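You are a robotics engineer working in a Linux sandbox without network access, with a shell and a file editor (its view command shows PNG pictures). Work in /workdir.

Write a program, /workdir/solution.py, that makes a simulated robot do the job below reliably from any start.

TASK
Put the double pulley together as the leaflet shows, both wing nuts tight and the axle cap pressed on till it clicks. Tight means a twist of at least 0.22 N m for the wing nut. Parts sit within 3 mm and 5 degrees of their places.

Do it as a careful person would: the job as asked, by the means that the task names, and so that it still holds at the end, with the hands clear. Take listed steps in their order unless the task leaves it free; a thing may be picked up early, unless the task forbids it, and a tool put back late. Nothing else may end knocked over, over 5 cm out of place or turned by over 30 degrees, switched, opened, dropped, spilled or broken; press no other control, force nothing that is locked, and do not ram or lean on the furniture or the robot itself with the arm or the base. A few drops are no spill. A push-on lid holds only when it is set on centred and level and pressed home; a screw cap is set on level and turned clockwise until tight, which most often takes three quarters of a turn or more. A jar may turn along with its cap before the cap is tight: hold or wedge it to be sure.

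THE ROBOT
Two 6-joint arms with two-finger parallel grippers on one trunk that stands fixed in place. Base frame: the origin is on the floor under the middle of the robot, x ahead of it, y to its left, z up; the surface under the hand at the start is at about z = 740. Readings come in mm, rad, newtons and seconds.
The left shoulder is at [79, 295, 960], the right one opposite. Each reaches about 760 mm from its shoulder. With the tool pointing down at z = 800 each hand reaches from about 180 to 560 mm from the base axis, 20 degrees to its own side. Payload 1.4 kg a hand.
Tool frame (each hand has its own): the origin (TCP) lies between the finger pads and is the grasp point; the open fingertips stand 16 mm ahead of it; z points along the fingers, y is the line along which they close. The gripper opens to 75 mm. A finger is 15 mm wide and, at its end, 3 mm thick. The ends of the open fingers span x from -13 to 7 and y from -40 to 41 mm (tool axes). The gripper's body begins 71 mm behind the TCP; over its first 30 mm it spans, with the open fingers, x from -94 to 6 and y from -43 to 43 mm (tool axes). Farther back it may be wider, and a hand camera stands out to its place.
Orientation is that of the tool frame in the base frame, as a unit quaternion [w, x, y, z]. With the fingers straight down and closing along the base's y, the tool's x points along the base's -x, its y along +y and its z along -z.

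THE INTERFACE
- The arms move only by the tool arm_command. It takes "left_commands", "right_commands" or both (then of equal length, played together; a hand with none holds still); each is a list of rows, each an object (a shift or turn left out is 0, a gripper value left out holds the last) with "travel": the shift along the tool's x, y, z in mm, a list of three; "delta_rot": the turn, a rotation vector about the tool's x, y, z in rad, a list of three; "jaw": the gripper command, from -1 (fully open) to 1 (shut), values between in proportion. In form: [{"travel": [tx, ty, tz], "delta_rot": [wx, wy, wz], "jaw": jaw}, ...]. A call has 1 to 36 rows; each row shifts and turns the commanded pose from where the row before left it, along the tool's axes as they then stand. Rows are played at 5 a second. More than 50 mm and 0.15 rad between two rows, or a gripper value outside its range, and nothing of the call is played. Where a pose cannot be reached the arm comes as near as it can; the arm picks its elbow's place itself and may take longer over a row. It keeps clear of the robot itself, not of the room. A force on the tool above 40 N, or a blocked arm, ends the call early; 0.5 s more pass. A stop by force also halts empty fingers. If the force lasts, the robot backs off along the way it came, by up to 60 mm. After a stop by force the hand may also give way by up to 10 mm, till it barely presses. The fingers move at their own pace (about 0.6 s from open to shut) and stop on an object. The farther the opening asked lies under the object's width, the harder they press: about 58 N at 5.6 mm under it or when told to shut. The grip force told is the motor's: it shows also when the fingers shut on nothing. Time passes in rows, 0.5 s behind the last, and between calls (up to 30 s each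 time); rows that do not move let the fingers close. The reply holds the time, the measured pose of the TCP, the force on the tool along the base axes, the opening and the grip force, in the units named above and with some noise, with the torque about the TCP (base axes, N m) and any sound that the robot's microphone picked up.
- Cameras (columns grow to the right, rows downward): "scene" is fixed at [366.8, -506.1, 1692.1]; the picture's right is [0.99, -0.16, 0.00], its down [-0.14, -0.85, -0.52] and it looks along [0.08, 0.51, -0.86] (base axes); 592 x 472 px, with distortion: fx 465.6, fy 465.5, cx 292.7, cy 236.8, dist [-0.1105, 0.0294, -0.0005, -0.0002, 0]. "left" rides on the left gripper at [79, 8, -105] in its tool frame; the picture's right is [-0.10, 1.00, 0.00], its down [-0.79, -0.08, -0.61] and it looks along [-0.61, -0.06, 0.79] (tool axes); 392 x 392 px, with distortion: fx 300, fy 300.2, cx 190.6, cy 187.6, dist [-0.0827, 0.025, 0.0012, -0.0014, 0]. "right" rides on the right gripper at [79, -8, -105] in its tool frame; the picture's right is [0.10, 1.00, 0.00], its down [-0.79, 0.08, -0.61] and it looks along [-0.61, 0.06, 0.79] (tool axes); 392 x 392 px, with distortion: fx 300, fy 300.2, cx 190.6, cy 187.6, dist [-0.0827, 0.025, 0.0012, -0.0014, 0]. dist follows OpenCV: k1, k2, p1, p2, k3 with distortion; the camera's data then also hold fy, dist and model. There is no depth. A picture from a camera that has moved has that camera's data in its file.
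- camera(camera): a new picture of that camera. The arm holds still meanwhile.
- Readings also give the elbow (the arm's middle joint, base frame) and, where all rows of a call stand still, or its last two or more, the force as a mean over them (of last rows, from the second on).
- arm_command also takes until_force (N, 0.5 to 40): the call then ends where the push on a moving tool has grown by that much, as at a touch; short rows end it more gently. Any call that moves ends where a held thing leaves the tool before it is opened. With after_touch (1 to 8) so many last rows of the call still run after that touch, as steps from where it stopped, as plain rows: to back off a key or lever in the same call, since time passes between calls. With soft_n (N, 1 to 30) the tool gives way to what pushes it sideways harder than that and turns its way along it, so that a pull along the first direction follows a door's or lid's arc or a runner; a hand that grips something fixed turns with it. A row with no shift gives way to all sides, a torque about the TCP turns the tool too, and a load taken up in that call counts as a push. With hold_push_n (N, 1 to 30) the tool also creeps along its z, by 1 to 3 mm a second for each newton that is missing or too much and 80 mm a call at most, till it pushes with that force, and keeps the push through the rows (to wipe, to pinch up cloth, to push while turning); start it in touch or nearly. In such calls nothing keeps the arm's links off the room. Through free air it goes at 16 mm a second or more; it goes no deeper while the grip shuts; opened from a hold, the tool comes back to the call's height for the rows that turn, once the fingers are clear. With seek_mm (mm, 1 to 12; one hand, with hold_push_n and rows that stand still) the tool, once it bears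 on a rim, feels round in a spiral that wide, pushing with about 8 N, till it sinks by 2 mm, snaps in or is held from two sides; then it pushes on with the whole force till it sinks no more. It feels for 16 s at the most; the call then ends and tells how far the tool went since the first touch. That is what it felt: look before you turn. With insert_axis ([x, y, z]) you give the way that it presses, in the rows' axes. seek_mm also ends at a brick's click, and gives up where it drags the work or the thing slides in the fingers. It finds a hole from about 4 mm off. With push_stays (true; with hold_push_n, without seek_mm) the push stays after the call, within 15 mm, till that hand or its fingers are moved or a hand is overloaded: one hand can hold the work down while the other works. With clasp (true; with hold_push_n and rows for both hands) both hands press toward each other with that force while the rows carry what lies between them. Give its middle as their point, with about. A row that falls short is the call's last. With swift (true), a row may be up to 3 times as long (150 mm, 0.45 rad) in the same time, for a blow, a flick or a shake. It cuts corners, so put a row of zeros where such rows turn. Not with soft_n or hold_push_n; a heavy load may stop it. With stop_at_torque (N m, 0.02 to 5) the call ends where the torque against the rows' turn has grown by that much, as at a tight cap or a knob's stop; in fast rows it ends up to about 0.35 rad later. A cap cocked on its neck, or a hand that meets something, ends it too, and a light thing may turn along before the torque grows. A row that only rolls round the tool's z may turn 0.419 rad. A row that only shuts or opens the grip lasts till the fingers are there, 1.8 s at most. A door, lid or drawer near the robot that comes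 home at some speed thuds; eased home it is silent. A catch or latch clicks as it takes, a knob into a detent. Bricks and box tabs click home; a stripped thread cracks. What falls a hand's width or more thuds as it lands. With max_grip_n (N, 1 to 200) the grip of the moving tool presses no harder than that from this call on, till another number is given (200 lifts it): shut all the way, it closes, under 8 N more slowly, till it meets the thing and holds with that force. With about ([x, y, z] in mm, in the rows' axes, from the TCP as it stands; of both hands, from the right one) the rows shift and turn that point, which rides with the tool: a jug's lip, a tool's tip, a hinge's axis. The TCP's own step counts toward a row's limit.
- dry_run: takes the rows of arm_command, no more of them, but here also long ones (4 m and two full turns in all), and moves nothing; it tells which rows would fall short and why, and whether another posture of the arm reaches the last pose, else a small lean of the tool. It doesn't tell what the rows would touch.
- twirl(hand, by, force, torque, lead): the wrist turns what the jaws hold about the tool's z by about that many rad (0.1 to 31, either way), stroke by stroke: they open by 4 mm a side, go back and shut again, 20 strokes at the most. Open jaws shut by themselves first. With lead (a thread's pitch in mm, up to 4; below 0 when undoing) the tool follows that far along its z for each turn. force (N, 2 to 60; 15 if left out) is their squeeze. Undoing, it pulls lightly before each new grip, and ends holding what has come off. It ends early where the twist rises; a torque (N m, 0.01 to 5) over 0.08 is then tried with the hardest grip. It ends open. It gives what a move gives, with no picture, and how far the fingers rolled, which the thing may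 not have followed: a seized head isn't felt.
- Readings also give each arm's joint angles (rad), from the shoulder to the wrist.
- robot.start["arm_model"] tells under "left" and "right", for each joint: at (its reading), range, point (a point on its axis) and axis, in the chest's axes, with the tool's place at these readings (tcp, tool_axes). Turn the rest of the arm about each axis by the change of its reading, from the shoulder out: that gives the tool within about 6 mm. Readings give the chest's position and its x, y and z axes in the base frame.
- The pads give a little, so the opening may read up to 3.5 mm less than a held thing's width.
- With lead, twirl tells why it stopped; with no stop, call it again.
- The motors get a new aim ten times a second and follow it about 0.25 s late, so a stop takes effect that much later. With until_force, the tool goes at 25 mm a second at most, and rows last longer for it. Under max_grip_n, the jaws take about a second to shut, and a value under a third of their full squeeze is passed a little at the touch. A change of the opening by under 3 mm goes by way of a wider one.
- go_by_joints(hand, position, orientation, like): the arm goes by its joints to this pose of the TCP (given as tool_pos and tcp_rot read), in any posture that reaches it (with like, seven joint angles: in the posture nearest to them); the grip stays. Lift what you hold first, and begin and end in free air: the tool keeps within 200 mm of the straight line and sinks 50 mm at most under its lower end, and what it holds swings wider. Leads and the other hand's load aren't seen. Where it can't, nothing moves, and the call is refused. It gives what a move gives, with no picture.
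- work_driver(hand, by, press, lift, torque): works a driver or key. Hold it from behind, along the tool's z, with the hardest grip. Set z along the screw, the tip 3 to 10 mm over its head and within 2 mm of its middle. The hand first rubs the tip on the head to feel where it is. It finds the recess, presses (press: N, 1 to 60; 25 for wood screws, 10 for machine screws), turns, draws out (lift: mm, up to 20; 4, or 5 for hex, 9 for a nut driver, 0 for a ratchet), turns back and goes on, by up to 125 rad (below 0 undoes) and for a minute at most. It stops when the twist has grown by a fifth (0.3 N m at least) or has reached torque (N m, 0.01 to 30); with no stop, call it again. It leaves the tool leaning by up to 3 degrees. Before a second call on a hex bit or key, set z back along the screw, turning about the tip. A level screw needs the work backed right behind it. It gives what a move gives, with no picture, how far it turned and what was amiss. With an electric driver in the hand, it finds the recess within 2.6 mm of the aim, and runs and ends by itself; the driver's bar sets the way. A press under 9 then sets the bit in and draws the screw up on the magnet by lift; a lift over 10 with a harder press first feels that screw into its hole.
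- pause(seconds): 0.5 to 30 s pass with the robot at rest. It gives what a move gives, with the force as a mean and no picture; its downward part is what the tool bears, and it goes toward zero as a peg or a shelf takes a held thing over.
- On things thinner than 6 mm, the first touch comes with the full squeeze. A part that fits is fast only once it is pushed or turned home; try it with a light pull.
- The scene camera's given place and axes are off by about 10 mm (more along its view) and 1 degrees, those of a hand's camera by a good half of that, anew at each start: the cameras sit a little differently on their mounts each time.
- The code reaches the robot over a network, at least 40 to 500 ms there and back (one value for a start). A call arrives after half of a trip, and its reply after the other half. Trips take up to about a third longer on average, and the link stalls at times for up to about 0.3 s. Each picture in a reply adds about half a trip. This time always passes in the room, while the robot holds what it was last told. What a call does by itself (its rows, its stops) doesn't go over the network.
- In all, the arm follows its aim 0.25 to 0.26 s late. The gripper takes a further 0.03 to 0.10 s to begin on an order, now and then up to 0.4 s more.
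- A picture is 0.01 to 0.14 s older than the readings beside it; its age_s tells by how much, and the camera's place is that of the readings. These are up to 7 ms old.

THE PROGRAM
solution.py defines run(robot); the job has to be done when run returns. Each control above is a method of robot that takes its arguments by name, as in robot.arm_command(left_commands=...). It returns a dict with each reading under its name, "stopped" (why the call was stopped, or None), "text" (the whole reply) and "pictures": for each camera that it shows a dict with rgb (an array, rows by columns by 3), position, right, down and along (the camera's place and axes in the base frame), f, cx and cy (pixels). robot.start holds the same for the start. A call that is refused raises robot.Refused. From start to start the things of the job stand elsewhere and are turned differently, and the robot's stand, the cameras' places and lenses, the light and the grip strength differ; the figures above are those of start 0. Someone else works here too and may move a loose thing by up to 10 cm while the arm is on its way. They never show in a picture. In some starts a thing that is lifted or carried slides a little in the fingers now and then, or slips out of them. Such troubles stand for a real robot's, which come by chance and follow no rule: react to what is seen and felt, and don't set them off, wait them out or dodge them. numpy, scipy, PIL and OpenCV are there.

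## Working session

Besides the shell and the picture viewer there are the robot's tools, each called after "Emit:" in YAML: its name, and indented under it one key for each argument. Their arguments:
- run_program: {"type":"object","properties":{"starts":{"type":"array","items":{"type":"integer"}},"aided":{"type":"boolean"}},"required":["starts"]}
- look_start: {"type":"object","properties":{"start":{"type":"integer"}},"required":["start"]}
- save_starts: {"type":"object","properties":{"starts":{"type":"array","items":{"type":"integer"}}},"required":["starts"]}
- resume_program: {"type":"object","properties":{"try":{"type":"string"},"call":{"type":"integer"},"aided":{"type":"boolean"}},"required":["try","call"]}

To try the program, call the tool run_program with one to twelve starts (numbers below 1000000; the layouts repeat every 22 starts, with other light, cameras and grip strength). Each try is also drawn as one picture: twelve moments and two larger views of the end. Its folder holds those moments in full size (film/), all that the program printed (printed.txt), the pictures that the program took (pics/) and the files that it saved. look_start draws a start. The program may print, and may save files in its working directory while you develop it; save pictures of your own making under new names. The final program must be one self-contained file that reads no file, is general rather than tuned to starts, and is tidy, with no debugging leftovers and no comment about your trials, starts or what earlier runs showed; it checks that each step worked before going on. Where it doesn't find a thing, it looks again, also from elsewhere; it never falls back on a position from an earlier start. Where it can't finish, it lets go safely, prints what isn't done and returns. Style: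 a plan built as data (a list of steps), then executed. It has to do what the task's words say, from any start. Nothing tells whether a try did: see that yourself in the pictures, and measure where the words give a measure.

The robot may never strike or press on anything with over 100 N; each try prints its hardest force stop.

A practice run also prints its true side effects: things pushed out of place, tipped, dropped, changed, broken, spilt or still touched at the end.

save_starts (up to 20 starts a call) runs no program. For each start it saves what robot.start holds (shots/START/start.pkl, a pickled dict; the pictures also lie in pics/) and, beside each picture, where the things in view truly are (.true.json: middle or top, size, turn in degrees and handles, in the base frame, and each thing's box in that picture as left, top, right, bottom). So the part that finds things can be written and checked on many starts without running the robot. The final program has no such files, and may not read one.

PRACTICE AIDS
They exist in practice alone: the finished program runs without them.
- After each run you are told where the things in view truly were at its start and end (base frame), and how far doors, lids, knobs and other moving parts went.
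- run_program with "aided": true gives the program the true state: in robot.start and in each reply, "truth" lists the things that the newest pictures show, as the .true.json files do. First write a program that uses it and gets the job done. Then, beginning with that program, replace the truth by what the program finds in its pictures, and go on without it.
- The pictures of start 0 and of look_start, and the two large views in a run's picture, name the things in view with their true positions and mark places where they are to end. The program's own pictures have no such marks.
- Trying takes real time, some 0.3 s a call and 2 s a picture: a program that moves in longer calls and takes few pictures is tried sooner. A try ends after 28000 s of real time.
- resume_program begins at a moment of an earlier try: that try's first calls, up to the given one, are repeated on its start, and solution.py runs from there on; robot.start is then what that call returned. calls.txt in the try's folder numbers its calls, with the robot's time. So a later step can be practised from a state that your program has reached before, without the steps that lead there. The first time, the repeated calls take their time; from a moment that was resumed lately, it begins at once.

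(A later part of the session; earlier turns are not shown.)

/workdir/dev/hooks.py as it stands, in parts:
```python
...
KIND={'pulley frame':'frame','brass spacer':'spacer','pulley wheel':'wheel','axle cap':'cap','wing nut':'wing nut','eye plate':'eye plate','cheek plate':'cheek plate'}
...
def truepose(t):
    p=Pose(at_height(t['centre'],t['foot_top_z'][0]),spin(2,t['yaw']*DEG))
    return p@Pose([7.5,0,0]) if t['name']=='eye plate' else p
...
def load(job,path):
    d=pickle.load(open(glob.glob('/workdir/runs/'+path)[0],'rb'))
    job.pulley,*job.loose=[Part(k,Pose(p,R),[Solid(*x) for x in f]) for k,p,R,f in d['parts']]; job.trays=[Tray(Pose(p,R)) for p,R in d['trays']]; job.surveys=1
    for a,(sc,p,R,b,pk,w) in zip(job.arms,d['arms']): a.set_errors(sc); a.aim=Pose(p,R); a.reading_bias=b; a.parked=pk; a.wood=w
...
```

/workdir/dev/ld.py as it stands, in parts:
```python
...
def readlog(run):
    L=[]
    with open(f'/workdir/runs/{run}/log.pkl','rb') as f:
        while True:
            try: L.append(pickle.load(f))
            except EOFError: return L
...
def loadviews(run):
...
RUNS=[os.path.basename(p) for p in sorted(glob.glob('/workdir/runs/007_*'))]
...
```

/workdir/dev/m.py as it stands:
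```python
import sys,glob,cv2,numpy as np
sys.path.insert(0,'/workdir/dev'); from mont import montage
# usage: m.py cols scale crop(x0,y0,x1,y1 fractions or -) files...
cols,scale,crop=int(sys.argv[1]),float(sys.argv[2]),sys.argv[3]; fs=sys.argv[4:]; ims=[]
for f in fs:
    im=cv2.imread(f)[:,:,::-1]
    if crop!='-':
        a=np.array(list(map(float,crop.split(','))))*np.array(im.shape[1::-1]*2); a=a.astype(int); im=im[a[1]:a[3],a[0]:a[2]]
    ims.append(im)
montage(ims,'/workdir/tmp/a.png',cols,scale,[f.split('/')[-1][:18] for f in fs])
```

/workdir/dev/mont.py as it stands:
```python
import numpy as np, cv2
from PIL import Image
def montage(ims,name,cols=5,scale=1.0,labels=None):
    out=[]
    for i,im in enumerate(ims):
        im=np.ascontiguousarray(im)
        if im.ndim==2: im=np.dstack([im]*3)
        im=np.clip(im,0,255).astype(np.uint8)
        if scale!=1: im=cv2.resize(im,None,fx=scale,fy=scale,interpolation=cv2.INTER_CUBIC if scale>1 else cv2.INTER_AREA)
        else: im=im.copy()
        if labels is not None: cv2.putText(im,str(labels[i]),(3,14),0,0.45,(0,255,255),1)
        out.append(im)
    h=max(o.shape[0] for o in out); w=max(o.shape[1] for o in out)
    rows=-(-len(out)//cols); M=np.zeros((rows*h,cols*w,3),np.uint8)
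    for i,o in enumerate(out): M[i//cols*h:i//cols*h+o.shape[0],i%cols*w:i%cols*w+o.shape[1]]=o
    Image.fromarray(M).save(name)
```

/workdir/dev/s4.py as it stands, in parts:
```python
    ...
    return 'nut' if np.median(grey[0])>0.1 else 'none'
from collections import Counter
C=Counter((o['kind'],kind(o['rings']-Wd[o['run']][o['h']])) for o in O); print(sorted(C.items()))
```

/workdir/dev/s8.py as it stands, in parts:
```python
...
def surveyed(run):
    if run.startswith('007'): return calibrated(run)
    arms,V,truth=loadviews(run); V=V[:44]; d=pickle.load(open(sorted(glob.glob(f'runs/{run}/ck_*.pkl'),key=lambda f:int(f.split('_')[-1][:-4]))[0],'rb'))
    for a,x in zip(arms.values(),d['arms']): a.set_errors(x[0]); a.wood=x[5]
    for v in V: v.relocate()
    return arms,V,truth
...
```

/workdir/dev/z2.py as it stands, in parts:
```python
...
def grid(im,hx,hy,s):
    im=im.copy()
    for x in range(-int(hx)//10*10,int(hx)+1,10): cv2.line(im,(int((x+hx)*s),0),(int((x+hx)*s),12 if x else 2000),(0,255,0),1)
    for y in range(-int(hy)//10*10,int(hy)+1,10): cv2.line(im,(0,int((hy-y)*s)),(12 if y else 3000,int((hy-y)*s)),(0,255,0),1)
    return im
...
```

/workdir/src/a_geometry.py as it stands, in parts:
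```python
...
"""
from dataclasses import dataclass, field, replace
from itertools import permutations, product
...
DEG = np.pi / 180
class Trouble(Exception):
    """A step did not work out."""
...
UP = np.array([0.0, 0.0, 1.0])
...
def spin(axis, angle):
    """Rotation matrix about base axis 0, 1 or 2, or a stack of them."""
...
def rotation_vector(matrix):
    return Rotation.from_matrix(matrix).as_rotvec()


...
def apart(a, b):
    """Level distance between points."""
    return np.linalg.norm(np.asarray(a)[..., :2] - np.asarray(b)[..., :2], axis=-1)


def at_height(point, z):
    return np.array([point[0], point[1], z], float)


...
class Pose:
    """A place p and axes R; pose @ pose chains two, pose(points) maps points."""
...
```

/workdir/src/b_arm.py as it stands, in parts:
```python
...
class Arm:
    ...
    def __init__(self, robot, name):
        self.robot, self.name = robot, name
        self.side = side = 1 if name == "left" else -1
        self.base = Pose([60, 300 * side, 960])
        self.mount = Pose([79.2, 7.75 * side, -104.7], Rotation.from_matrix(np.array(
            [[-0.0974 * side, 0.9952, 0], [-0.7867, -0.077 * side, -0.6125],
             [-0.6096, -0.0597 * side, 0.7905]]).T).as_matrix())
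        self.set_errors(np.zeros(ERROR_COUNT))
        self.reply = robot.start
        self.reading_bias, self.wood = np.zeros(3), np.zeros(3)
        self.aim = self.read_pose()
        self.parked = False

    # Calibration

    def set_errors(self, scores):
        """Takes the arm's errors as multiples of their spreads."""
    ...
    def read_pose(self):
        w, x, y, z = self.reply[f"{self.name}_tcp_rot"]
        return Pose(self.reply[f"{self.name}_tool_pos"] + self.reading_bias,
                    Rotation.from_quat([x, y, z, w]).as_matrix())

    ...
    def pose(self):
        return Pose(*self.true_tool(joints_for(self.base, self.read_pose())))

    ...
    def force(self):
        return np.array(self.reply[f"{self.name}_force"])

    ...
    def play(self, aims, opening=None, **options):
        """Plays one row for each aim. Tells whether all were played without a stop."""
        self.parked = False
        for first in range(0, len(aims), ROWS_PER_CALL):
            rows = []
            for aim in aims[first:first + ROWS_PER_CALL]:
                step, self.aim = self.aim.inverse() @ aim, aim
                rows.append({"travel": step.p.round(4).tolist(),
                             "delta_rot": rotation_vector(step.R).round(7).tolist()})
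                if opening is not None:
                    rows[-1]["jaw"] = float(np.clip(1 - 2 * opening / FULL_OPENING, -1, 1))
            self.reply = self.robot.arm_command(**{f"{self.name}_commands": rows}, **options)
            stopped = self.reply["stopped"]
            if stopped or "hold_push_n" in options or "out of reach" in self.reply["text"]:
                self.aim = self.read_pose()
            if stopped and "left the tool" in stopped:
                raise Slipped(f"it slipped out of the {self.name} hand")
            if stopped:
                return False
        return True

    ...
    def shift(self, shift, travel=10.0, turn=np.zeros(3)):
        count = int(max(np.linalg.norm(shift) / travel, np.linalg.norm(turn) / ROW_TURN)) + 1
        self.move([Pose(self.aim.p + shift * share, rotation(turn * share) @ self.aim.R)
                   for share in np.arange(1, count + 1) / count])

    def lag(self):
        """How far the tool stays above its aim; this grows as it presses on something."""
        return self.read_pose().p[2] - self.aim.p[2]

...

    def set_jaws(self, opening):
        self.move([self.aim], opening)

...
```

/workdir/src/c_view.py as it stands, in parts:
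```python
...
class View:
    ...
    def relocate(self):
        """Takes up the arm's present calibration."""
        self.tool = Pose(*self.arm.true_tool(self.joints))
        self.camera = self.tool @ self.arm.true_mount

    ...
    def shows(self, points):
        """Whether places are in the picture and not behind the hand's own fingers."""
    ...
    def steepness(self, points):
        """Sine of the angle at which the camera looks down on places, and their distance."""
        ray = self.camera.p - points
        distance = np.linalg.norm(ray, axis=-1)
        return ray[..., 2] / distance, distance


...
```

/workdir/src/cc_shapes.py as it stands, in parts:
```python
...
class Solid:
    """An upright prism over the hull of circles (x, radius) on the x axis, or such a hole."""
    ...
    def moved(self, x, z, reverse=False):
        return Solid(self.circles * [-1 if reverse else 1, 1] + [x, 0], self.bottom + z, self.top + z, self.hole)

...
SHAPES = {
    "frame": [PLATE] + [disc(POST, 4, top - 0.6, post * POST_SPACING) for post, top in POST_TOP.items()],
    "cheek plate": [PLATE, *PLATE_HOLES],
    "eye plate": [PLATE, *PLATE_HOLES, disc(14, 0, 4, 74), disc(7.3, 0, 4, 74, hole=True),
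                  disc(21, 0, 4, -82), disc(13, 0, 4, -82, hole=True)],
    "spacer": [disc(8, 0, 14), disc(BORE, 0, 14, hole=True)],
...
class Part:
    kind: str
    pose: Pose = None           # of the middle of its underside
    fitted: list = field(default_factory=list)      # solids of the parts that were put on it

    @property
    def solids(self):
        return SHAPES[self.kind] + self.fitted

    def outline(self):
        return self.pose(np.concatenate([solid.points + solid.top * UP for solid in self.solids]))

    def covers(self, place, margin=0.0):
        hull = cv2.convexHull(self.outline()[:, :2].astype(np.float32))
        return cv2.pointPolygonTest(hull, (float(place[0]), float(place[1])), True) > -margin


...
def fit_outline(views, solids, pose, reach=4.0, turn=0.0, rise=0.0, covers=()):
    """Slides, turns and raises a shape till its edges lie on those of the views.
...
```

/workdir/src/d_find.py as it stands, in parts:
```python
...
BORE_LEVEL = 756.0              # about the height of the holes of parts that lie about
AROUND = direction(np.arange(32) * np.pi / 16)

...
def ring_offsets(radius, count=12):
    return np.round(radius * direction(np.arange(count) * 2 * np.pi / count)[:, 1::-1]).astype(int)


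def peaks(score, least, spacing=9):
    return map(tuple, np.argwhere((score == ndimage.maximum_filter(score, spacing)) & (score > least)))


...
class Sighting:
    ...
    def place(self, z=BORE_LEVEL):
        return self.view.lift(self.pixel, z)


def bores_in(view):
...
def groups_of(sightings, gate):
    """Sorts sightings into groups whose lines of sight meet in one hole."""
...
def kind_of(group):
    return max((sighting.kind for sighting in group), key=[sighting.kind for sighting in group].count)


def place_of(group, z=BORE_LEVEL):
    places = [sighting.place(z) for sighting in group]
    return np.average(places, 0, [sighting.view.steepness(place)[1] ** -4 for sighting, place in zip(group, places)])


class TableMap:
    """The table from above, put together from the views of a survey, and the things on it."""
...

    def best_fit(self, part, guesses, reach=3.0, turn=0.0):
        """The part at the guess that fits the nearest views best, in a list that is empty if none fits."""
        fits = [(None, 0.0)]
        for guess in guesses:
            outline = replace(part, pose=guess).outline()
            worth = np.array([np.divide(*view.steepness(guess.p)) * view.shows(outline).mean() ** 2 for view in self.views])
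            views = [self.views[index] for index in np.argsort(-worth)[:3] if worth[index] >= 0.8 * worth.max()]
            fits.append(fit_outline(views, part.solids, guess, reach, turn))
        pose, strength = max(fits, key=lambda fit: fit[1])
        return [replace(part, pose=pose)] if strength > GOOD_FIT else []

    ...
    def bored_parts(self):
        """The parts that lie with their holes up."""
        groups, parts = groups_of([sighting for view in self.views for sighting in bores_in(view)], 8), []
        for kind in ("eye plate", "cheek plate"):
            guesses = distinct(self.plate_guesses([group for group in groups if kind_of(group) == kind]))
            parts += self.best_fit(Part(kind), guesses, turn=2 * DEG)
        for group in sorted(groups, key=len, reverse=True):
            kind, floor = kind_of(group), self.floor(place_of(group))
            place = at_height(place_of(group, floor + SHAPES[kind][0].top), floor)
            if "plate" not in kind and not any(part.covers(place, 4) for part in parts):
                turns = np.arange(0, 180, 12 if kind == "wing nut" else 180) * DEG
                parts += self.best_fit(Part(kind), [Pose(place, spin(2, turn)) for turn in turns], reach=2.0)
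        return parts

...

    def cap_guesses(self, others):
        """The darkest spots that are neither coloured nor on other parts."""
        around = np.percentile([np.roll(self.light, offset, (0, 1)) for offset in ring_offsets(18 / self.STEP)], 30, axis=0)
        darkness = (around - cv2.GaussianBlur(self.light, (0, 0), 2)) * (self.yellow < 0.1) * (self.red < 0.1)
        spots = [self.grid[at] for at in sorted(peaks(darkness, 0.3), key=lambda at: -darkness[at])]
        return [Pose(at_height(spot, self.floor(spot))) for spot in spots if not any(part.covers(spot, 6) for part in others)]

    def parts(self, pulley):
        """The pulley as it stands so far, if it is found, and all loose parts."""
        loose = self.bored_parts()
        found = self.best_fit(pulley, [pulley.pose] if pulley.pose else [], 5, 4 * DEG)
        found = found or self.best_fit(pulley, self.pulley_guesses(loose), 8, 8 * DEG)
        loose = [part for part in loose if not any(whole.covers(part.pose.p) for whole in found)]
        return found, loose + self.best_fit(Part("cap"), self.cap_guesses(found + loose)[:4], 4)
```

View /workdir/runs/008_start10/film.png

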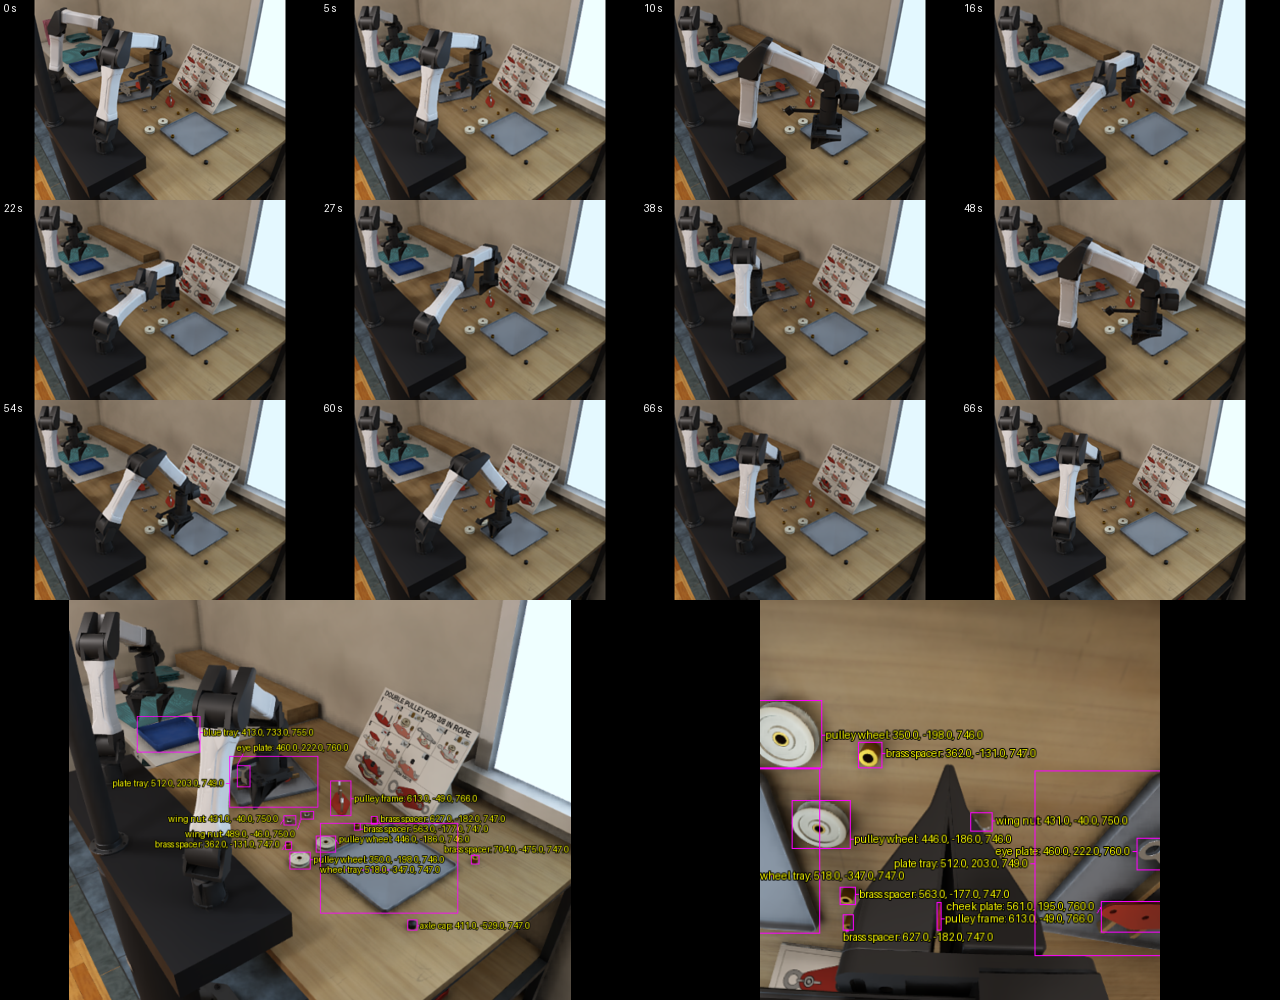

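```bash
cd /workdir; cat > dev/s9.py <<'E'
exec(open('/workdir/dev/s8.py').read().split("if __name__")[0])
for run in (RUNS+['013_start2','013_start4','013_start7','013_start9'])[int(sys.argv[1])::2]:
    arms,V,truth=surveyed(run); T=TableMap(V); TP=[Part(KIND[t['name']],truepose(t)) for t in truth if t['name'] in KIND]
    groups=groups_of([s for v in V for s in bores_in(v)],8); out=[]; seen=set()
    plates=[p for p in TP if 'plate' in p.kind]
    for g in sorted(groups,key=len,reverse=True):
        kind,floor=kind_of(g),T.floor(place_of(g)); place=at_height(place_of(g,floor+SHAPES[kind][0].top),floor)
        if 'plate' in kind or any(p.covers(place,4) for p in plates): continue
        best=0
        for turn in np.arange(0,180,12 if kind=='wing nut' else 180)*DEG:
            guess=Pose(place,spin(2,turn)); o=Part(kind,guess).outline()
            worth=np.array([np.divide(*v.steepness(guess.p))*v.shows(o).mean()**2 for v in V]); vs=[V[i] for i in np.argsort(-worth)[:3] if worth[i]>=.8*worth.max()]
            best=max(best,fit_outline(vs,SHAPES[kind],guess,2.0)[1])
        m=[p for p in TP if apart(p.pose.p,place)<8]
        ok=m and m[0].kind==kind
        if ok: seen.add(id(m[0]))
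        out.append(f"{kind[:3]}{len(g)}/{best:.2f}"+('' if ok else f' FALSE{place[:2].astype(int)}{m[0].kind if m else ""}'))
    print(run,*out,*[f'MISSED {p.kind} {p.pose.p}' for p in TP if id(p) not in seen and p.kind in('spacer','wheel','wing nut')],flush=True)
E
(python dev/s9.py 0 > tmp/o0.txt &  python dev/s9.py 1 > tmp/o1.txt; wait); cat tmp/o0.txt tmp/o1.txt
```

```text
007_start0 spa11/0.47 whe8/0.64 win8/0.43 whe7/0.73 win5/0.48 spa4/0.66 spa3/0.68 spa1/0.69
007_start11 whe9/0.51 spa7/0.57 spa6/0.61 win5/0.47 spa5/0.68 spa4/0.71 whe4/0.66 win4/0.49
007_start13 win5/0.37 whe5/0.77 spa4/0.67 spa4/0.69 spa4/0.69 spa4/0.72 win3/0.53 win1/0.32 FALSE[384  78] whe1/0.79
007_start3 spa7/0.61 whe6/0.58 whe5/0.73 win5/0.53 win5/0.57 spa3/0.63 spa3/0.59 spa2/0.64
007_start5 whe11/0.72 win9/0.53 spa6/0.58 win4/0.52 spa4/0.62 whe4/0.63 spa2/0.44 spa1/0.51
007_start7 spa6/0.64 win6/0.41 spa5/0.74 spa5/0.58 whe4/0.56 spa3/0.64 win2/0.48 whe2/0.46
013_start2 win6/0.49 whe5/0.70 spa5/0.71 spa5/0.66 whe5/0.61 spa4/0.67 spa3/0.65 win3/0.53 win1/0.37 FALSE[362 333] MISSED spacer [ 333. -158.  740.] MISSED spacer [ 331. -159.  831.] MISSED spacer [291. -51. 820.] MISSED spacer [290. -52. 804.] MISSED spacer [291. -51. 797.] MISSED spacer [290. -52. 795.] MISSED spacer [290. -52. 793.] MISSED spacer [292. -50. 793.] MISSED spacer [292. -51. 793.] MISSED spacer [293. -50. 792.] MISSED spacer [291. -52. 803.] MISSED spacer [292. -51. 805.] MISSED spacer [293. -51. 801.] MISSED spacer [292. -52. 793.] MISSED spacer [292. -52. 792.] MISSED spacer [291. -53. 792.] MISSED spacer [291. -52. 787.] MISSED spacer [291. -51. 778.] MISSED spacer [291. -51. 777.] MISSED spacer [290. -51. 770.] MISSED spacer [290. -51. 761.] MISSED spacer [290. -51. 752.] MISSED spacer [290. -51. 744.] MISSED spacer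 [290. -52. 744.] MISSED spacer [521.  61. 741.] MISSED spacer [521.  61. 835.] MISSED spacer [293.  46. 821.] MISSED spacer [291.  47. 801.] MISSED spacer [290.  48. 796.] MISSED spacer [293.  46. 795.] MISSED spacer [293.  47. 795.] MISSED spacer [292.  48. 794.] MISSED spacer [293.  48. 785.] MISSED spacer [293.  48. 777.] MISSED spacer [292.  48. 778.] MISSED spacer [292.  48. 774.] MISSED spacer [293.  47. 765.] MISSED spacer [294.  47. 757.] MISSED spacer [295.  47. 747.] MISSED spacer [294.  47. 745.] MISSED spacer [290. -60. 744.] MISSED spacer [294.  40. 744.] MISSED spacer [294.  41. 744.]
013_start7 spa8/0.54 spa6/0.62 whe6/0.64 spa5/0.65 spa5/0.58 whe4/0.62 win3/0.41 win3/0.45 MISSED spacer [430. -92. 740.] MISSED spacer [ 558. -302.  744.] MISSED wheel [ 639. -249.  744.] MISSED spacer [ 525. -186.  744.] MISSED spacer [430. -92. 827.] MISSED spacer [ 392. -179.  768.] MISSED spacer [ 391. -180.  748.] MISSED spacer [ 391. -180.  745.] MISSED spacer [ 391. -180.  740.] MISSED spacer [ 394. -179.  740.] MISSED spacer [ 395. -179.  828.] MISSED spacer [293. -52. 820.] MISSED spacer [290. -53. 804.] MISSED spacer [290. -53. 796.] MISSED spacer [291. -52. 793.] MISSED spacer [289. -52. 793.] MISSED spacer [289. -53. 784.] MISSED spacer [289. -53. 774.] MISSED spacer [288. -53. 765.] MISSED spacer [289. -53. 755.] MISSED spacer [289. -52. 747.] MISSED spacer [289. -52. 744.] MISSED spacer [289. -54. 744.] MISSED wheel [ 640. -248.  744.] MISSED spacer [ 525. -185.  744.] MISSED spacer [ 518. -187.  829.] MISSED spacer [291.  45. 816.] MISSED spacer [291.  45. 804.] MISSED spacer [290.  44. 795.] MISSED spacer [290.  46. 793.] MISSED spacer [289.  45. 791.] MISSED spacer [288.  45. 790.] MISSED spacer [289.  46. 790.] MISSED spacer [289.  46. 784.] MISSED spacer [290.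  46. 777.] MISSED spacer [289.  45. 777.] MISSED spacer [289.  46. 772.] MISSED spacer [289.  45. 761.] MISSED spacer [289.  46. 753.] MISSED spacer [290.  45. 744.] MISSED spacer [290.  45. 744.] MISSED wheel [646. 128. 740.] MISSED wheel [643. 129. 824.] MISSED wheel [437. 178. 766.] MISSED wheel [437. 177. 747.] MISSED wheel [435. 178. 742.] MISSED wheel [437. 177. 740.] MISSED wheel [440. 176. 740.] MISSED wheel [440. 176. 740.]
007_start10 win10/0.45 spa9/0.51 win9/0.48 spa5/0.52 whe4/0.73 spa4/0.73 spa4/0.44 whe3/0.73
007_start12 win8/0.39 whe6/0.54 spa6/0.67 spa4/0.71 win3/0.56 whe2/0.67 spa1/0.71 MISSED spacer [ 732. -155.  740.]
007_start2 spa12/0.53 spa7/0.67 spa4/0.51 whe4/0.70 spa4/0.65 whe3/0.75 win3/0.56 win2/0.55 win1/0.33 FALSE[363 333]
007_start4 spa9/0.55 win8/0.42 spa8/0.65 spa6/0.54 whe6/0.65 win5/0.44 whe4/0.69 MISSED spacer [ 299. -282.  740.]
007_start6 win8/0.42 whe7/0.81 spa7/0.54 win6/0.53 whe5/0.56 spa4/0.59 spa4/0.71 spa3/0.66
007_start9 spa9/0.62 spa8/0.48 whe7/0.75 spa5/0.57 win4/0.53 spa3/0.63 MISSED wheel [ 285. -292.  740.] MISSED wing nut [ 258. -227.  740.]
013_start4 spa5/0.69 spa5/0.58 spa5/0.65 win4/0.41 whe4/0.59 whe3/0.67 win3/0.45 spa2/0.65 MISSED spacer [486.  -6. 740.] MISSED spacer [480. -10. 823.] MISSED spacer [291. -50. 819.] MISSED spacer [292. -49. 802.] MISSED spacer [291. -51. 796.] MISSED spacer [291. -49. 794.] MISSED spacer [292. -50. 783.] MISSED spacer [292. -50. 775.] MISSED spacer [291. -50. 765.] MISSED spacer [293. -50. 757.] MISSED spacer [293. -51. 747.] MISSED spacer [292. -51. 744.] MISSED spacer [292. -45. 744.] MISSED spacer [292. -46. 744.] MISSED spacer [561. -11. 740.] MISSED spacer [559. -12. 827.] MISSED spacer [ 353. -178.  769.] MISSED spacer [ 353. -178.  746.] MISSED spacer [ 353. -178.  742.] MISSED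 spacer [ 352. -178.  740.] MISSED spacer [ 353. -178.  740.] MISSED spacer [ 352. -177.  740.] MISSED spacer [ 351. -177.  830.] MISSED spacer [293.  56. 816.] MISSED spacer [291.  54. 799.] MISSED spacer [291.  54. 795.] MISSED spacer [291.  55. 794.] MISSED spacer [292.  56. 792.] MISSED spacer [291.  55. 791.] MISSED spacer [292.  55. 788.] MISSED spacer [292.  55. 776.] MISSED spacer [292.  55. 770.] MISSED spacer [292.  55. 761.] MISSED spacer [292.  55. 750.] MISSED spacer [292.  55. 744.] MISSED wheel [ 592. -265.  744.] MISSED wheel [ 583. -265.  829.] MISSED wheel [293.   6. 815.] MISSED wheel [292.   5. 798.] MISSED wheel [291.   5. 790.] MISSED wheel [292.   8. 789.] MISSED wheel [292.   8. 788.] MISSED wheel [291.   8. 788.] MISSED wheel [289.   4. 790.] MISSED wheel [290.   6. 800.] MISSED wheel [292.   7. 797.] MISSED wheel [292.   6. 787.] MISSED wheel [292.   5. 786.] MISSED wheel [292.   5. 780.] MISSED wheel [292.   5. 769.] MISSED spacer [293.  54. 744.] MISSED wheel [292.   5. 759.] MISSED wheel [292.   5. 752.] MISSED wheel [292.   4. 744.] MISSED spacer [291.  54. 744.] MISSED wheel [291.   4. 744.] MISSED spacer [290. -46. 744.] MISSED wheel [290.   4. 744.] MISSED spacer [292.  53. 744.] MISSED spacer [290. -47. 744.] MISSED spacer [292.  54. 744.] MISSED spacer [ 299. -281.  740.] MISSED spacer [ 297. -281.  830.] MISSED spacer [291. -44. 813.] MISSED spacer [291. -44. 800.] MISSED spacer [289. -46. 797.] MISSED spacer [289. -45. 793.] MISSED spacer [289. -46. 785.] MISSED spacer [289. -45. 776.] MISSED spacer [289. -45. 768.] MISSED spacer [289. -45. 762.] MISSED spacer [289. -43. 762.] MISSED spacer [291.  56. 744.] MISSED wheel [290.   6. 744.] MISSED spacer [289. -43. 744.] MISSED spacer [ 552. -157.  836.] MISSED spacer [308.  50. 825.] MISSED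 spacer [292.  58. 817.] MISSED spacer [292.  57. 801.] MISSED spacer [290.  56. 794.] MISSED spacer [290.  58. 794.] MISSED spacer [291.  60. 792.] MISSED spacer [290.  57. 801.] MISSED spacer [290.  58. 803.] MISSED spacer [291.  60. 802.] MISSED spacer [290.  59. 797.] MISSED spacer [290.  58. 796.] MISSED spacer [290.  56. 785.] MISSED spacer [291.  57. 776.] MISSED spacer [291.  57. 767.] MISSED wheel [290.   7. 744.] MISSED spacer [291.  57. 762.] MISSED spacer [288. -43. 762.] MISSED wheel [ 408. -417.  740.] MISSED wheel [ 407. -417.  830.] MISSED wheel [292.   8. 814.] MISSED wheel [290.   8. 800.] MISSED wheel [289.   7. 791.] MISSED wheel [289.   7. 788.] MISSED wheel [290.   7. 787.] MISSED wheel [290.   7. 782.] MISSED wheel [290.   7. 772.] MISSED wheel [290.   7. 764.] MISSED wheel [290.   7. 762.] MISSED wheel [289.  10. 762.] MISSED spacer [288. -40. 762.] MISSED spacer [291.  60. 744.] MISSED wheel [290.  11. 744.] MISSED spacer [288. -39. 744.] MISSED spacer [290.  61. 762.] MISSED wheel [289.  11. 744.]
013_start9 spa7/0.58 spa6/0.53 spa6/0.60 spa5/0.60 whe5/0.67 whe5/0.68 win3/0.55 win3/0.45 MISSED spacer [469.  21. 831.] MISSED spacer [290.  47. 819.] MISSED spacer [291.  47. 802.] MISSED spacer [292.  47. 795.] MISSED spacer [293.  48. 793.] MISSED spacer [292.  49. 791.] MISSED spacer [292.  49. 785.] MISSED spacer [293.  49. 777.] MISSED spacer [292.  49. 768.] MISSED spacer [293.  49. 759.] MISSED spacer [293.  49. 748.] MISSED spacer [293.  50. 744.] MISSED spacer [293.  49. 744.] MISSED spacer [575. -61. 740.] MISSED spacer [562. -66. 825.] MISSED spacer [ 412. -120.  768.] MISSED spacer [ 411. -120.  747.] MISSED spacer [ 411. -119.  742.] MISSED spacer [ 411. -119.  740.] MISSED spacer [ 410. -118.  740.] MISSED spacer [ 410. -117.  829.] MISSED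 spacer [293. -47. 822.] MISSED spacer [290. -50. 804.] MISSED spacer [292. -51. 798.] MISSED spacer [295. -48. 795.] MISSED spacer [295. -51. 794.] MISSED spacer [296. -51. 792.] MISSED spacer [295. -52. 803.] MISSED spacer [296. -52. 804.] MISSED spacer [298. -50. 803.] MISSED spacer [295. -53. 794.] MISSED spacer [294. -53. 792.] MISSED spacer [295. -51. 801.] MISSED spacer [296. -50. 803.] MISSED spacer [296. -50. 800.] MISSED spacer [296. -51. 797.] MISSED spacer [296. -50. 792.] MISSED spacer [294. -52. 800.] MISSED spacer [296. -49. 805.] MISSED spacer [295. -49. 801.] MISSED spacer [292. -50. 794.] MISSED spacer [294. -48. 792.] MISSED spacer [293. -49. 792.] MISSED spacer [293. -50. 786.] MISSED spacer [294. -50. 777.] MISSED spacer [292. -52. 768.] MISSED spacer [293.  48. 744.] MISSED spacer [294. -51. 758.] MISSED spacer [296. -50. 748.] MISSED spacer [296. -50. 744.] MISSED spacer [296. -54. 744.] MISSED spacer [293.  46. 744.] MISSED wheel [ 476. -113.  740.] MISSED wheel [ 481. -111.  834.] MISSED wheel [297.  -3. 816.] MISSED wheel [295.  -5. 798.] MISSED wheel [295.  -4. 792.] MISSED wheel [294.  -4. 788.] MISSED wheel [294.  -4. 779.] MISSED wheel [294.  -4. 769.] MISSED wheel [295.  -4. 761.] MISSED wheel [295.  -4. 751.] MISSED wheel [295.  -3. 744.] MISSED spacer [297. -54. 744.] MISSED spacer [294.  46. 744.] MISSED wheel [292.  -2. 744.] MISSED spacer [293. -52. 744.] MISSED spacer [290.  48. 744.] MISSED spacer [639. -89. 740.] MISSED spacer [639. -89. 833.] MISSED spacer [ 435. -118.  766.] MISSED spacer [ 432. -120.  746.] MISSED spacer [ 431. -120.  742.] MISSED spacer [ 432. -119.  740.] MISSED spacer [ 435. -118.  740.] MISSED spacer [ 434. -117.  740.] MISSED spacer [ 435. -116.  827.] MISSED spacer [292.  48. 819.] MISSED spacer [288.  50.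 802.] MISSED spacer [288.  49. 796.] MISSED spacer [288.  49. 792.] MISSED spacer [290.  47. 791.] MISSED spacer [290.  47. 785.] MISSED spacer [290.  47. 775.] MISSED spacer [290.  47. 768.] MISSED spacer [290.  47. 762.] MISSED wheel [291.   0. 744.] MISSED spacer [293. -50. 744.] MISSED spacer [290.  50. 762.] MISSED spacer [ 489. -427.  829.] MISSED spacer [297. -51. 820.] MISSED spacer [295. -52. 805.] MISSED spacer [293. -50. 796.] MISSED spacer [294. -48. 794.] MISSED spacer [292. -50. 792.] MISSED spacer [292. -50. 784.] MISSED spacer [292. -50. 776.] MISSED spacer [292. -50. 766.] MISSED spacer [292. -50. 762.] MISSED wheel [291.   3. 744.] MISSED spacer [293. -46. 744.] MISSED spacer [290.  53. 762.] MISSED spacer [292. -47. 762.] MISSED wheel [ 285. -292.  740.] MISSED wheel [ 284. -292.  830.] MISSED wheel [293.   4. 814.] MISSED wheel [290.   3. 799.] MISSED wheel [290.   3. 791.] MISSED wheel [291.   4. 789.] MISSED wheel [291.   3. 788.] MISSED wheel [291.   3. 783.] MISSED wheel [291.   3. 772.] MISSED wheel [291.   3. 763.] MISSED wheel [291.   3. 762.] MISSED wheel [291.   7. 744.] MISSED spacer [293. -42. 744.] MISSED spacer [289.  57. 762.] MISSED wheel [291.   7. 762.] MISSED spacer [293. -43. 762.]
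```

```bash
cd /workdir; cat > dev/q1.py <<'E'
exec(open('/workdir/dev/ld.py').read())
import re
SEQ=[('spacer',-1,4),('spacer',1,4),('wheel',0,4),('eye plate',0,18),('spacer',-1,22),('spacer',1,22),('wheel',0,22),('cheek plate',0,36)]
def cks(run): return sorted(glob.glob(f'runs/{run}/ck_*.pkl'),key=lambda f:int(f.split('_')[-1][:-4]))
ims=[]
for run in ['013_start4','013_start9']:
    arms,V,truth=loadviews(run); C=[(int(f.split('_')[-1][:-4]),pickle.load(open(f,'rb'))) for f in cks(run)]
    for a,x in zip(arms.values(),C[0][1]['arms']): a.set_errors(x[0]); a.wood=x[5]
    for v in V: v.relocate()
    for k,(n,d) in enumerate(C[1:10]):
        v=[v for v in V if v.call==n][0]; kind,p,R,f=d['parts'][0]; whole=Part(kind,Pose(p,R),[Solid(*x) for x in f]); out=[]
        def score(solids,base): return fit_outline([v],solids,whole.pose,0.6,covers=[(base,whole.pose)])[1]
        if k:
            kind,post,level=SEQ[k-1]; m=len(SHAPES[kind]); own=whole.fitted[-m:]; below=whole.solids[:-m]
            out.append(f'{kind}: '+' '.join(f'{score([s.moved(0,dz) for s in own],below):.2f}' for dz in(0,3,6,10,14)))
        if k<8:
            kind,post,level=SEQ[k]
            out.append(f'absent {kind}: '+' '.join(f'{score([s.moved(post*50,level,r) for s in SHAPES[kind]],whole.solids):.2f}' for r in(0,1)))
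        print(run,n,*out,sep=' | '); ims.append(v.rgb[30:230,40:340])
montage(ims,'tmp/a.png',5,1)
E
python dev/q1.py; python - <<'E'
import glob,json,numpy as np
for s in range(22):
    T={}
    for f in glob.glob(f'/workdir/shots/{s}/**/*.true.json',recursive=True):
        j=json.load(open(f)); j=j if isinstance(j,list) else j.get('things',j)
        for t in j: T[(t['name'],tuple(t['centre']))]=t
    print(s,[(n[:9],c[:2]) for n,c in T if c[0]<370 and abs(c[1])<200], [(n[:5],c[:2]) for n,c in T if 'tray' in n and c[0]<500 and abs(c[1])<300])
E
```

```text
013_start4 | 107 | absent spacer: 0.30 0.30
013_start4 | 132 | spacer: 0.58 0.43 0.44 0.45 0.39 | absent spacer: 0.31 0.31
013_start4 | 179 | spacer: 0.57 0.49 0.39 0.42 0.36 | absent wheel: 0.25 0.25
013_start4 | 216 | wheel: 0.39 0.51 0.72 0.39 0.34 | absent eye plate: 0.27 0.26
013_start4 | 243 | eye plate: 0.38 0.59 0.36 0.32 0.28 | absent spacer: 0.25 0.25
013_start4 | 267 | spacer: 0.62 0.59 0.49 0.38 0.38 | absent spacer: 0.31 0.31
013_start4 | 300 | spacer: 0.70 0.64 0.46 0.41 0.41 | absent wheel: 0.24 0.24
013_start4 | 325 | wheel: 0.67 0.57 0.42 0.33 0.39 | absent cheek plate: 0.38 0.38
013_start4 | 354 | cheek plate: 0.72 0.52 0.43 0.43 0.33
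013_start9 | 106 | absent spacer: 0.28 0.28
013_start9 | 133 | spacer: 0.57 0.50 0.41 0.36 0.40 | absent spacer: 0.29 0.29
013_start9 | 210 | spacer: 0.56 0.51 0.44 0.42 0.42 | absent wheel: 0.20 0.20
013_start9 | 234 | wheel: 0.68 0.72 0.45 0.36 0.41 | absent eye plate: 0.32 0.34
013_start9 | 256 | eye plate: 0.56 0.43 0.38 0.36 0.33 | absent spacer: 0.32 0.32
013_start9 | 300 | spacer: 0.58 0.59 0.54 0.39 0.44 | absent spacer: 0.31 0.31
013_start9 | 325 | spacer: 0.63 0.61 0.50 0.41 0.42 | absent wheel: 0.24 0.24
013_start9 | 352 | wheel: 0.66 0.54 0.43 0.33 0.36 | absent cheek plate: 0.34 0.34
013_start9 | 400 | cheek plate: 0.70 0.57 0.47 0.46 0.32
0 [] []
1 [('pulley wh', (360.0, -68.0))] []
2 [('brass spa', (333.0, -159.0))] []
3 [] [('plate', (490.0, 210.0))]
4 [] []
5 [('pulley fr', (357.0, 177.0)), ('brass spa', (235.0, -158.0)), ('wing nut', (334.0, 14.0))] []
6 [] [('wheel', (498.0, -215.0))]
7 [('axle cap', (297.0, -114.0))] []
8 [('pulley wh', (344.0, -112.0)), ('brass spa', (328.0, 20.0))] []
9 [] [('plate', (492.0, 290.0))]
10 [('pulley wh', (350.0, -198.0))] []
11 [('brass spa', (333.0, -125.0))] [('plate', (490.0, 221.0))]
12 [] []
13 [] [('plate', (499.0, 196.0))]
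14 [('pulley fr', (357.0, -109.0))] [('plate', (484.0, 247.0))]
15 [] [('plate', (487.0, 254.0))]
16 [('pulley fr', (356.0, 24.0))] []
17 [('pulley fr', (336.0, 63.0)), ('pulley wh', (363.0, -69.0))] []
18 [('pulley fr', (317.0, 7.0))] []
19 [] []
20 [] [('plate', (482.0, 183.0))]
21 [('wing nut', (352.0, -172.0))] []
```

View /workdir/tmp/a.png

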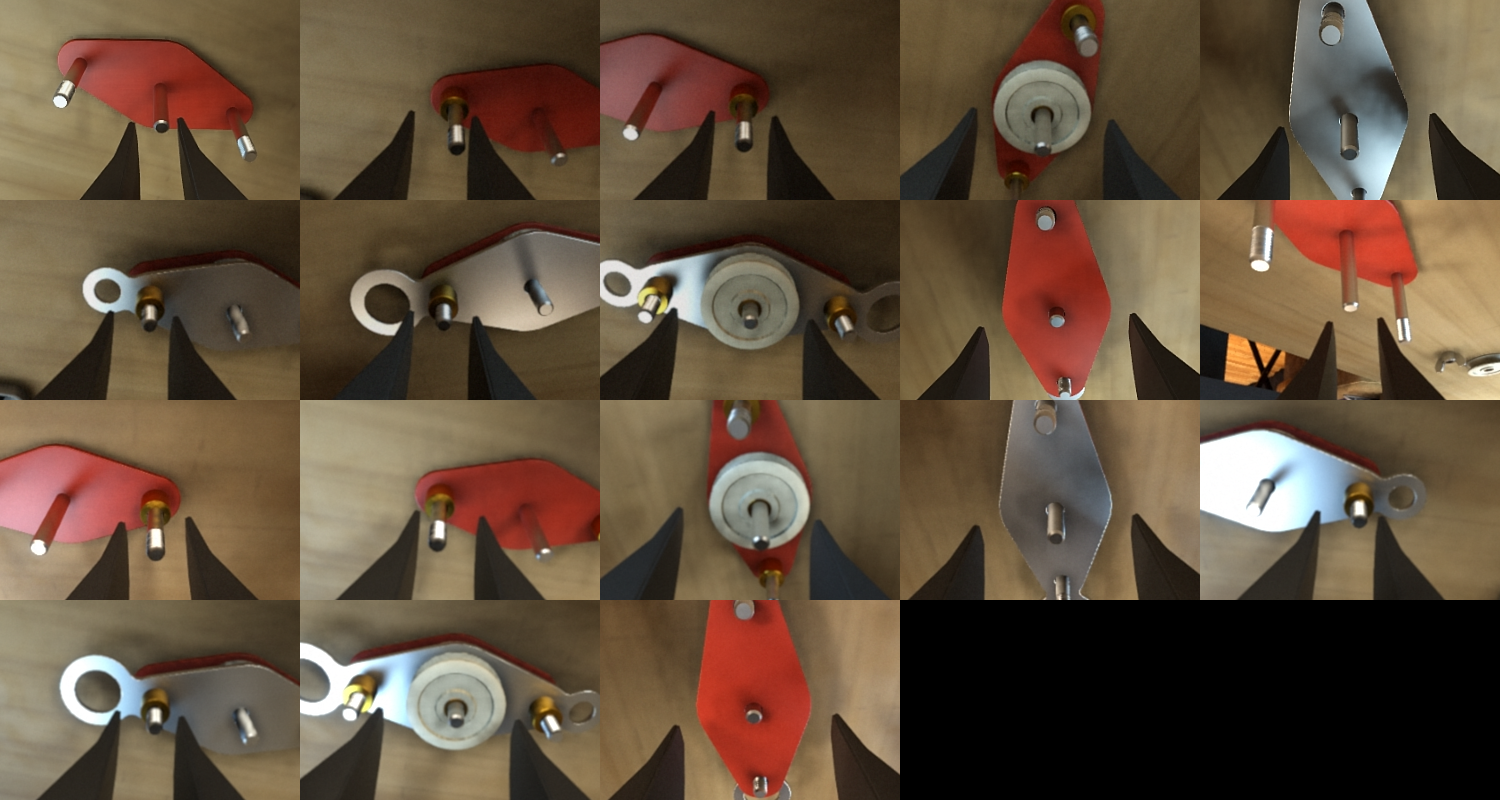

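```bash
cd /workdir; sed -i 's/def score(solids,base): return fit_outline(\[v\],solids,whole.pose,0.6,/def score(solids,base): return fit_outline([v],solids,whole.pose,3.5,/; s/for dz in(0,3,6,10,14)/for dz in(0,10,20)/' dev/q1.py; python dev/q1.py | cut -c5-
python - <<'E'
import re
def sub(f,a,b,n=1):
    s=open(f).read(); assert s.count(a)>=1,(f,a); open(f,'w').write(s.replace(a,b) if n==0 else s.replace(a,b,n))
sub('src/a_geometry.py','from dataclasses','from collections import Counter\nfrom dataclasses')
sub('src/b_arm.py','''        self.parked = False

    # Calibration''','''        self.parked, self.clicks = False, 0

    # Calibration''')
sub('src/b_arm.py','''            self.reply = self.robot.arm_command(**{f"{self.name}_commands": rows}, **options)
            stopped = self.reply["stopped"]
            if stopped or "hold_push_n" in options or "out of reach" in self.reply["text"]:
''','''            try:
                self.reply = self.robot.arm_command(**{f"{self.name}_commands": rows}, **options)
            except self.robot.Refused as refusal:
                self.aim = before
                raise Trouble(f"the {self.name} arm refused a move: {refusal}") from refusal
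            stopped, heard = self.reply["stopped"], str(self.reply.get("heard"))
            self.clicks += "snap" in heard or "click" in heard
            if stopped or "out of reach" in self.reply["text"]:
''')
sub('src/b_arm.py','''            rows = []
''','''            rows, before = [], self.aim
''')
sub('src/b_arm.py','''    def set_jaws(self, opening):''','''    def press(self, depth):
        """Sinks the aim below a tool that bears on something, till that clicks or the aim is so deep."""
        free, clicks = self.lag(), self.clicks
        while self.clicks == clicks and self.lag() < free + depth and self.force[2] < 28:
            self.shift(-6 * UP, travel=3.1)
        self.shift(-6 * UP, travel=3.1)
        self.shift((self.lag() - free) * UP)

    def relax(self):
        """Takes the aim back to where the tool is, so that it neither pushes nor twists."""
        now = self.read_pose()
        self.shift(now.p - self.aim.p, turn=rotation_vector(now.R @ self.aim.R.T))

    def set_jaws(self, opening):''')
sub('src/cc_shapes.py','''# solids of the parts that were put on it
''','''# solids of the parts that were put on it
    merit: float = 0.0          # how surely it was recognised
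''')
sub('src/d_find.py','''    def best_fit(self, part, guesses, reach=3.0, turn=0.0):''','''    def best_fit(self, part, guesses, reach=3.0, turn=0.0, credit=0.0):''')
sub('src/d_find.py','''return [replace(part, pose=pose)] if''','''return [replace(part, pose=pose, merit=strength + credit)] if''')
sub('src/d_find.py','''guesses, turn=2 * DEG)''','''guesses, turn=2 * DEG, credit=0.2)''')
sub('src/d_find.py','''                parts += self.best_fit(Part(kind), [Pose(place, spin(2, turn)) for turn in turns], reach=2.0)''',
'''                parts += self.best_fit(Part(kind), [Pose(place, spin(2, turn)) for turn in turns],
                                       reach=2.0, credit=0.05 * min(len(group), 4))''')
s=open('src/d_find.py').read()
a=s.index('    def cap_guesses'); b=s.index('    def parts(')
s=s[:a]+'''    def caps(self, others):
        """What looks like the cap: dark round spots that are neither coloured nor on other parts."""
        around = np.percentile([np.roll(self.light, offset, (0, 1)) for offset in ring_offsets(18 / self.STEP)], 30, axis=0)
        darkness = (around - cv2.GaussianBlur(self.light, (0, 0), 2)) * (self.yellow < 0.1) * (self.red < 0.1)
        found = []
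        for at in peaks(darkness, 0.5):
            spot = at_height(self.grid[at], self.floor(self.grid[at]))
            if spot[0] > TABLE_EDGE and not any(part.covers(spot, 6) for part in others):
                found += self.best_fit(Part("cap"), [Pose(spot)], 4, credit=0.5 * (min(darkness[at], 1.2) - 0.7))
        return found

'''+s[b:]
s=s.replace('''loose + self.best_fit(Part("cap"), self.cap_guesses(found + loose)[:4], 4)''','loose + self.caps(found + loose)')
s=s.replace('''AROUND = direction''','''TABLE_EDGE = 212.0              # nearer than this stands the robot itself
AROUND = direction''')
open('src/d_find.py','w').write(s)
E
cat > dev/s10.py <<'E'
exec(open('/workdir/dev/s8.py').read().split("if __name__")[0])
for run in (RUNS+['013_start2','013_start4','013_start7','013_start9'])[int(sys.argv[1])::2]:
    arms,V,truth=surveyed(run); T=TableMap(V); found,loose=T.parts(Part('frame'))
    cap=[t['centre'] for t in truth if t['name']=='axle cap'][0]
    print(run,len(found),len(loose),*[f"{'*' if apart(p.pose.p,cap)<10 else ''}{p.pose.p[:2].astype(int)} {p.merit:.2f}" for p in loose if p.kind=='cap'],sep=' | ',flush=True)
E
(python dev/s10.py 0 > tmp/o0.txt &  python dev/s10.py 1 > tmp/o1.txt; wait); cat tmp/o0.txt tmp/o1.txt | cut -c1-250
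```

```text
start4 | 107 | absent spacer: 0.38 0.38
start4 | 132 | spacer: 0.58 0.45 0.44 | absent spacer: 0.35 0.35
start4 | 179 | spacer: 0.57 0.43 0.35 | absent wheel: 0.25 0.25
start4 | 216 | wheel: 0.43 0.51 0.38 | absent eye plate: 0.31 0.31
start4 | 243 | eye plate: 0.38 0.35 0.31 | absent spacer: 0.36 0.36
start4 | 267 | spacer: 0.62 0.45 0.37 | absent spacer: 0.39 0.39
start4 | 300 | spacer: 0.70 0.45 0.35 | absent wheel: 0.24 0.24
start4 | 325 | wheel: 0.67 0.43 0.29 | absent cheek plate: 0.37 0.37
start4 | 354 | cheek plate: 0.72 0.43 0.30
start9 | 106 | absent spacer: 0.34 0.34
start9 | 133 | spacer: 0.57 0.43 0.35 | absent spacer: 0.50 0.50
start9 | 210 | spacer: 0.56 0.42 0.45 | absent wheel: 0.20 0.20
start9 | 234 | wheel: 0.68 0.42 0.36 | absent eye plate: 0.32 0.34
start9 | 256 | eye plate: 0.55 0.36 0.32 | absent spacer: 0.34 0.34
start9 | 300 | spacer: 0.58 0.50 0.36 | absent spacer: 0.54 0.54
start9 | 325 | spacer: 0.63 0.43 0.34 | absent wheel: 0.24 0.24
start9 | 352 | wheel: 0.66 0.40 0.31 | absent cheek plate: 0.34 0.34
start9 | 400 | cheek plate: 0.70 0.46 0.31
007_start0 | 1 | 12 | [484 434] 0.37 | *[586 237] 0.59
007_start11 | 1 | 12 | *[ 554 -177] 0.60 | [ 627 -459] 0.29
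007_start13 | 1 | 12 | *[ 426 -316] 0.81 | [481 183] 0.33
007_start3 | 1 | 11 | *[ 607 -509] 0.66
007_start5 | 1 | 11 | *[ 526 -314] 0.54
007_start7 | 1 | 13 | *[ 297 -113] 0.72 | [446 411] 0.27 | [519 371] 0.32
013_start2 | 1 | 14 | [469 429] 0.43 | *[ 558 -187] 0.88 | [577 423] 0.30
013_start7 | 1 | 12 | *[ 296 -113] 0.57 | [524 357] 0.37
007_start10 | 1 | 11 | *[ 411 -529] 0.69
007_start12 | 1 | 10 | *[ 543 -354] 0.62
007_start2 | 1 | 13 | *[ 558 -187] 0.68 | [656 -74] 0.30
007_start4 | 1 | 11 | *[ 400 -156] 0.57 | [509 312] 0.34
007_start6 | 1 | 11 | [ 685 -256] 0.70
007_start9 | 1 | 10 | *[ 397 -278] 0.56 | [471 282] 0.42
013_start4 | 1 | 14 | *[ 397 -154] 0.54 | [507 313] 0.44 | [592 383] 0.45 | [618 330] 0.50
013_start9 | 1 | 13 | *[ 399 -278] 0.57 | [575 320] 0.30 | [576 269] 0.43
```

```bash
cd /workdir; grep -A3 -E "^\[(215|242) .*check" runs/013_start4/trace.txt | cut -c1-150; grep -E "^\[(20[0-9]|21[0-5]|23[0-9]) .*fit fr" runs/013_start4/trace.txt | cut -c1-150; ls runs/013_start4/ov | grep -E "^0(216|243)"; python dev/m.py 3 0.6 - runs/013_start4/ov/{0132,0216,0243}_frame.jpg; python - <<'E'
exec(open('dev/ld.py').read())
for run,ns in(('013_start4',(132,216,243)),('007_start6',(0,))):
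  L=readlog(run)
  for n in ns: print(n,[(t['name'],t['centre'],t['yaw']) for t in L[n][2]['truth'] if t['name'] in('pulley frame','axle cap')])
E
```

```text
[215 408s] check_seated <<run_path>.Arm object at 0x7fd6022a6d50> wheel
[216 408s]    fit frame [288.79   4.14 735.7 ] 89.4 d [-2.14 -0.83  1.5 ] -0.8 s=0.42
[216 408s]    fit ? [289.19   4.94 735.7 ] 89.4 d [0.4 0.8 0. ] 0.0 s=0.39
[216 408s] CHECKPOINT wheel
--
[242 461s] check_seated <<run_path>.Arm object at 0x7fd602226ba0> eye plate
[243 461s]    fit frame [289.51   4.84 737.4 ] 89.1 d [-1.04  0.95  1.5 ] 0.3 s=0.43
[243 461s]    fit ? [289.46   4.89 737.4 ] 89.1 d [-0.05  0.05  0.  ] 0.0 s=0.38
[243 461s] CHECKPOINT eye plate
[203 390s]    fit frame [290.9    5.36 734.  ] 89.8 d [ 1.3  -0.55 -2.1 ] -0.6 s=0.54
[206 393s]    fit frame [291.92   4.72 734.5 ] 88.9 d [ 1.03 -0.64  0.5 ] -0.9 s=0.56
[208 395s]    fit frame [290.93   4.97 734.2 ] 90.2 d [-0.99  0.25 -0.3 ] 1.3 s=0.55
0216_?.jpg
0216_frame.jpg
0243_?.jpg
0243_frame.jpg
132 [('pulley frame', [292.0, 5.0, 766.0], 90.0), ('axle cap', [400.0, -155.0, 751.0], -104.0)]
216 [('pulley frame', [290.0, 4.0, 766.0], 90.0)]
243 [('pulley frame', [290.0, 4.0, 766.0], 89.0)]
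0 [('pulley frame', [529.0, 136.0, 766.0], -19.0), ('axle cap', [696.0, -256.0, 747.0], 81.0)]
```

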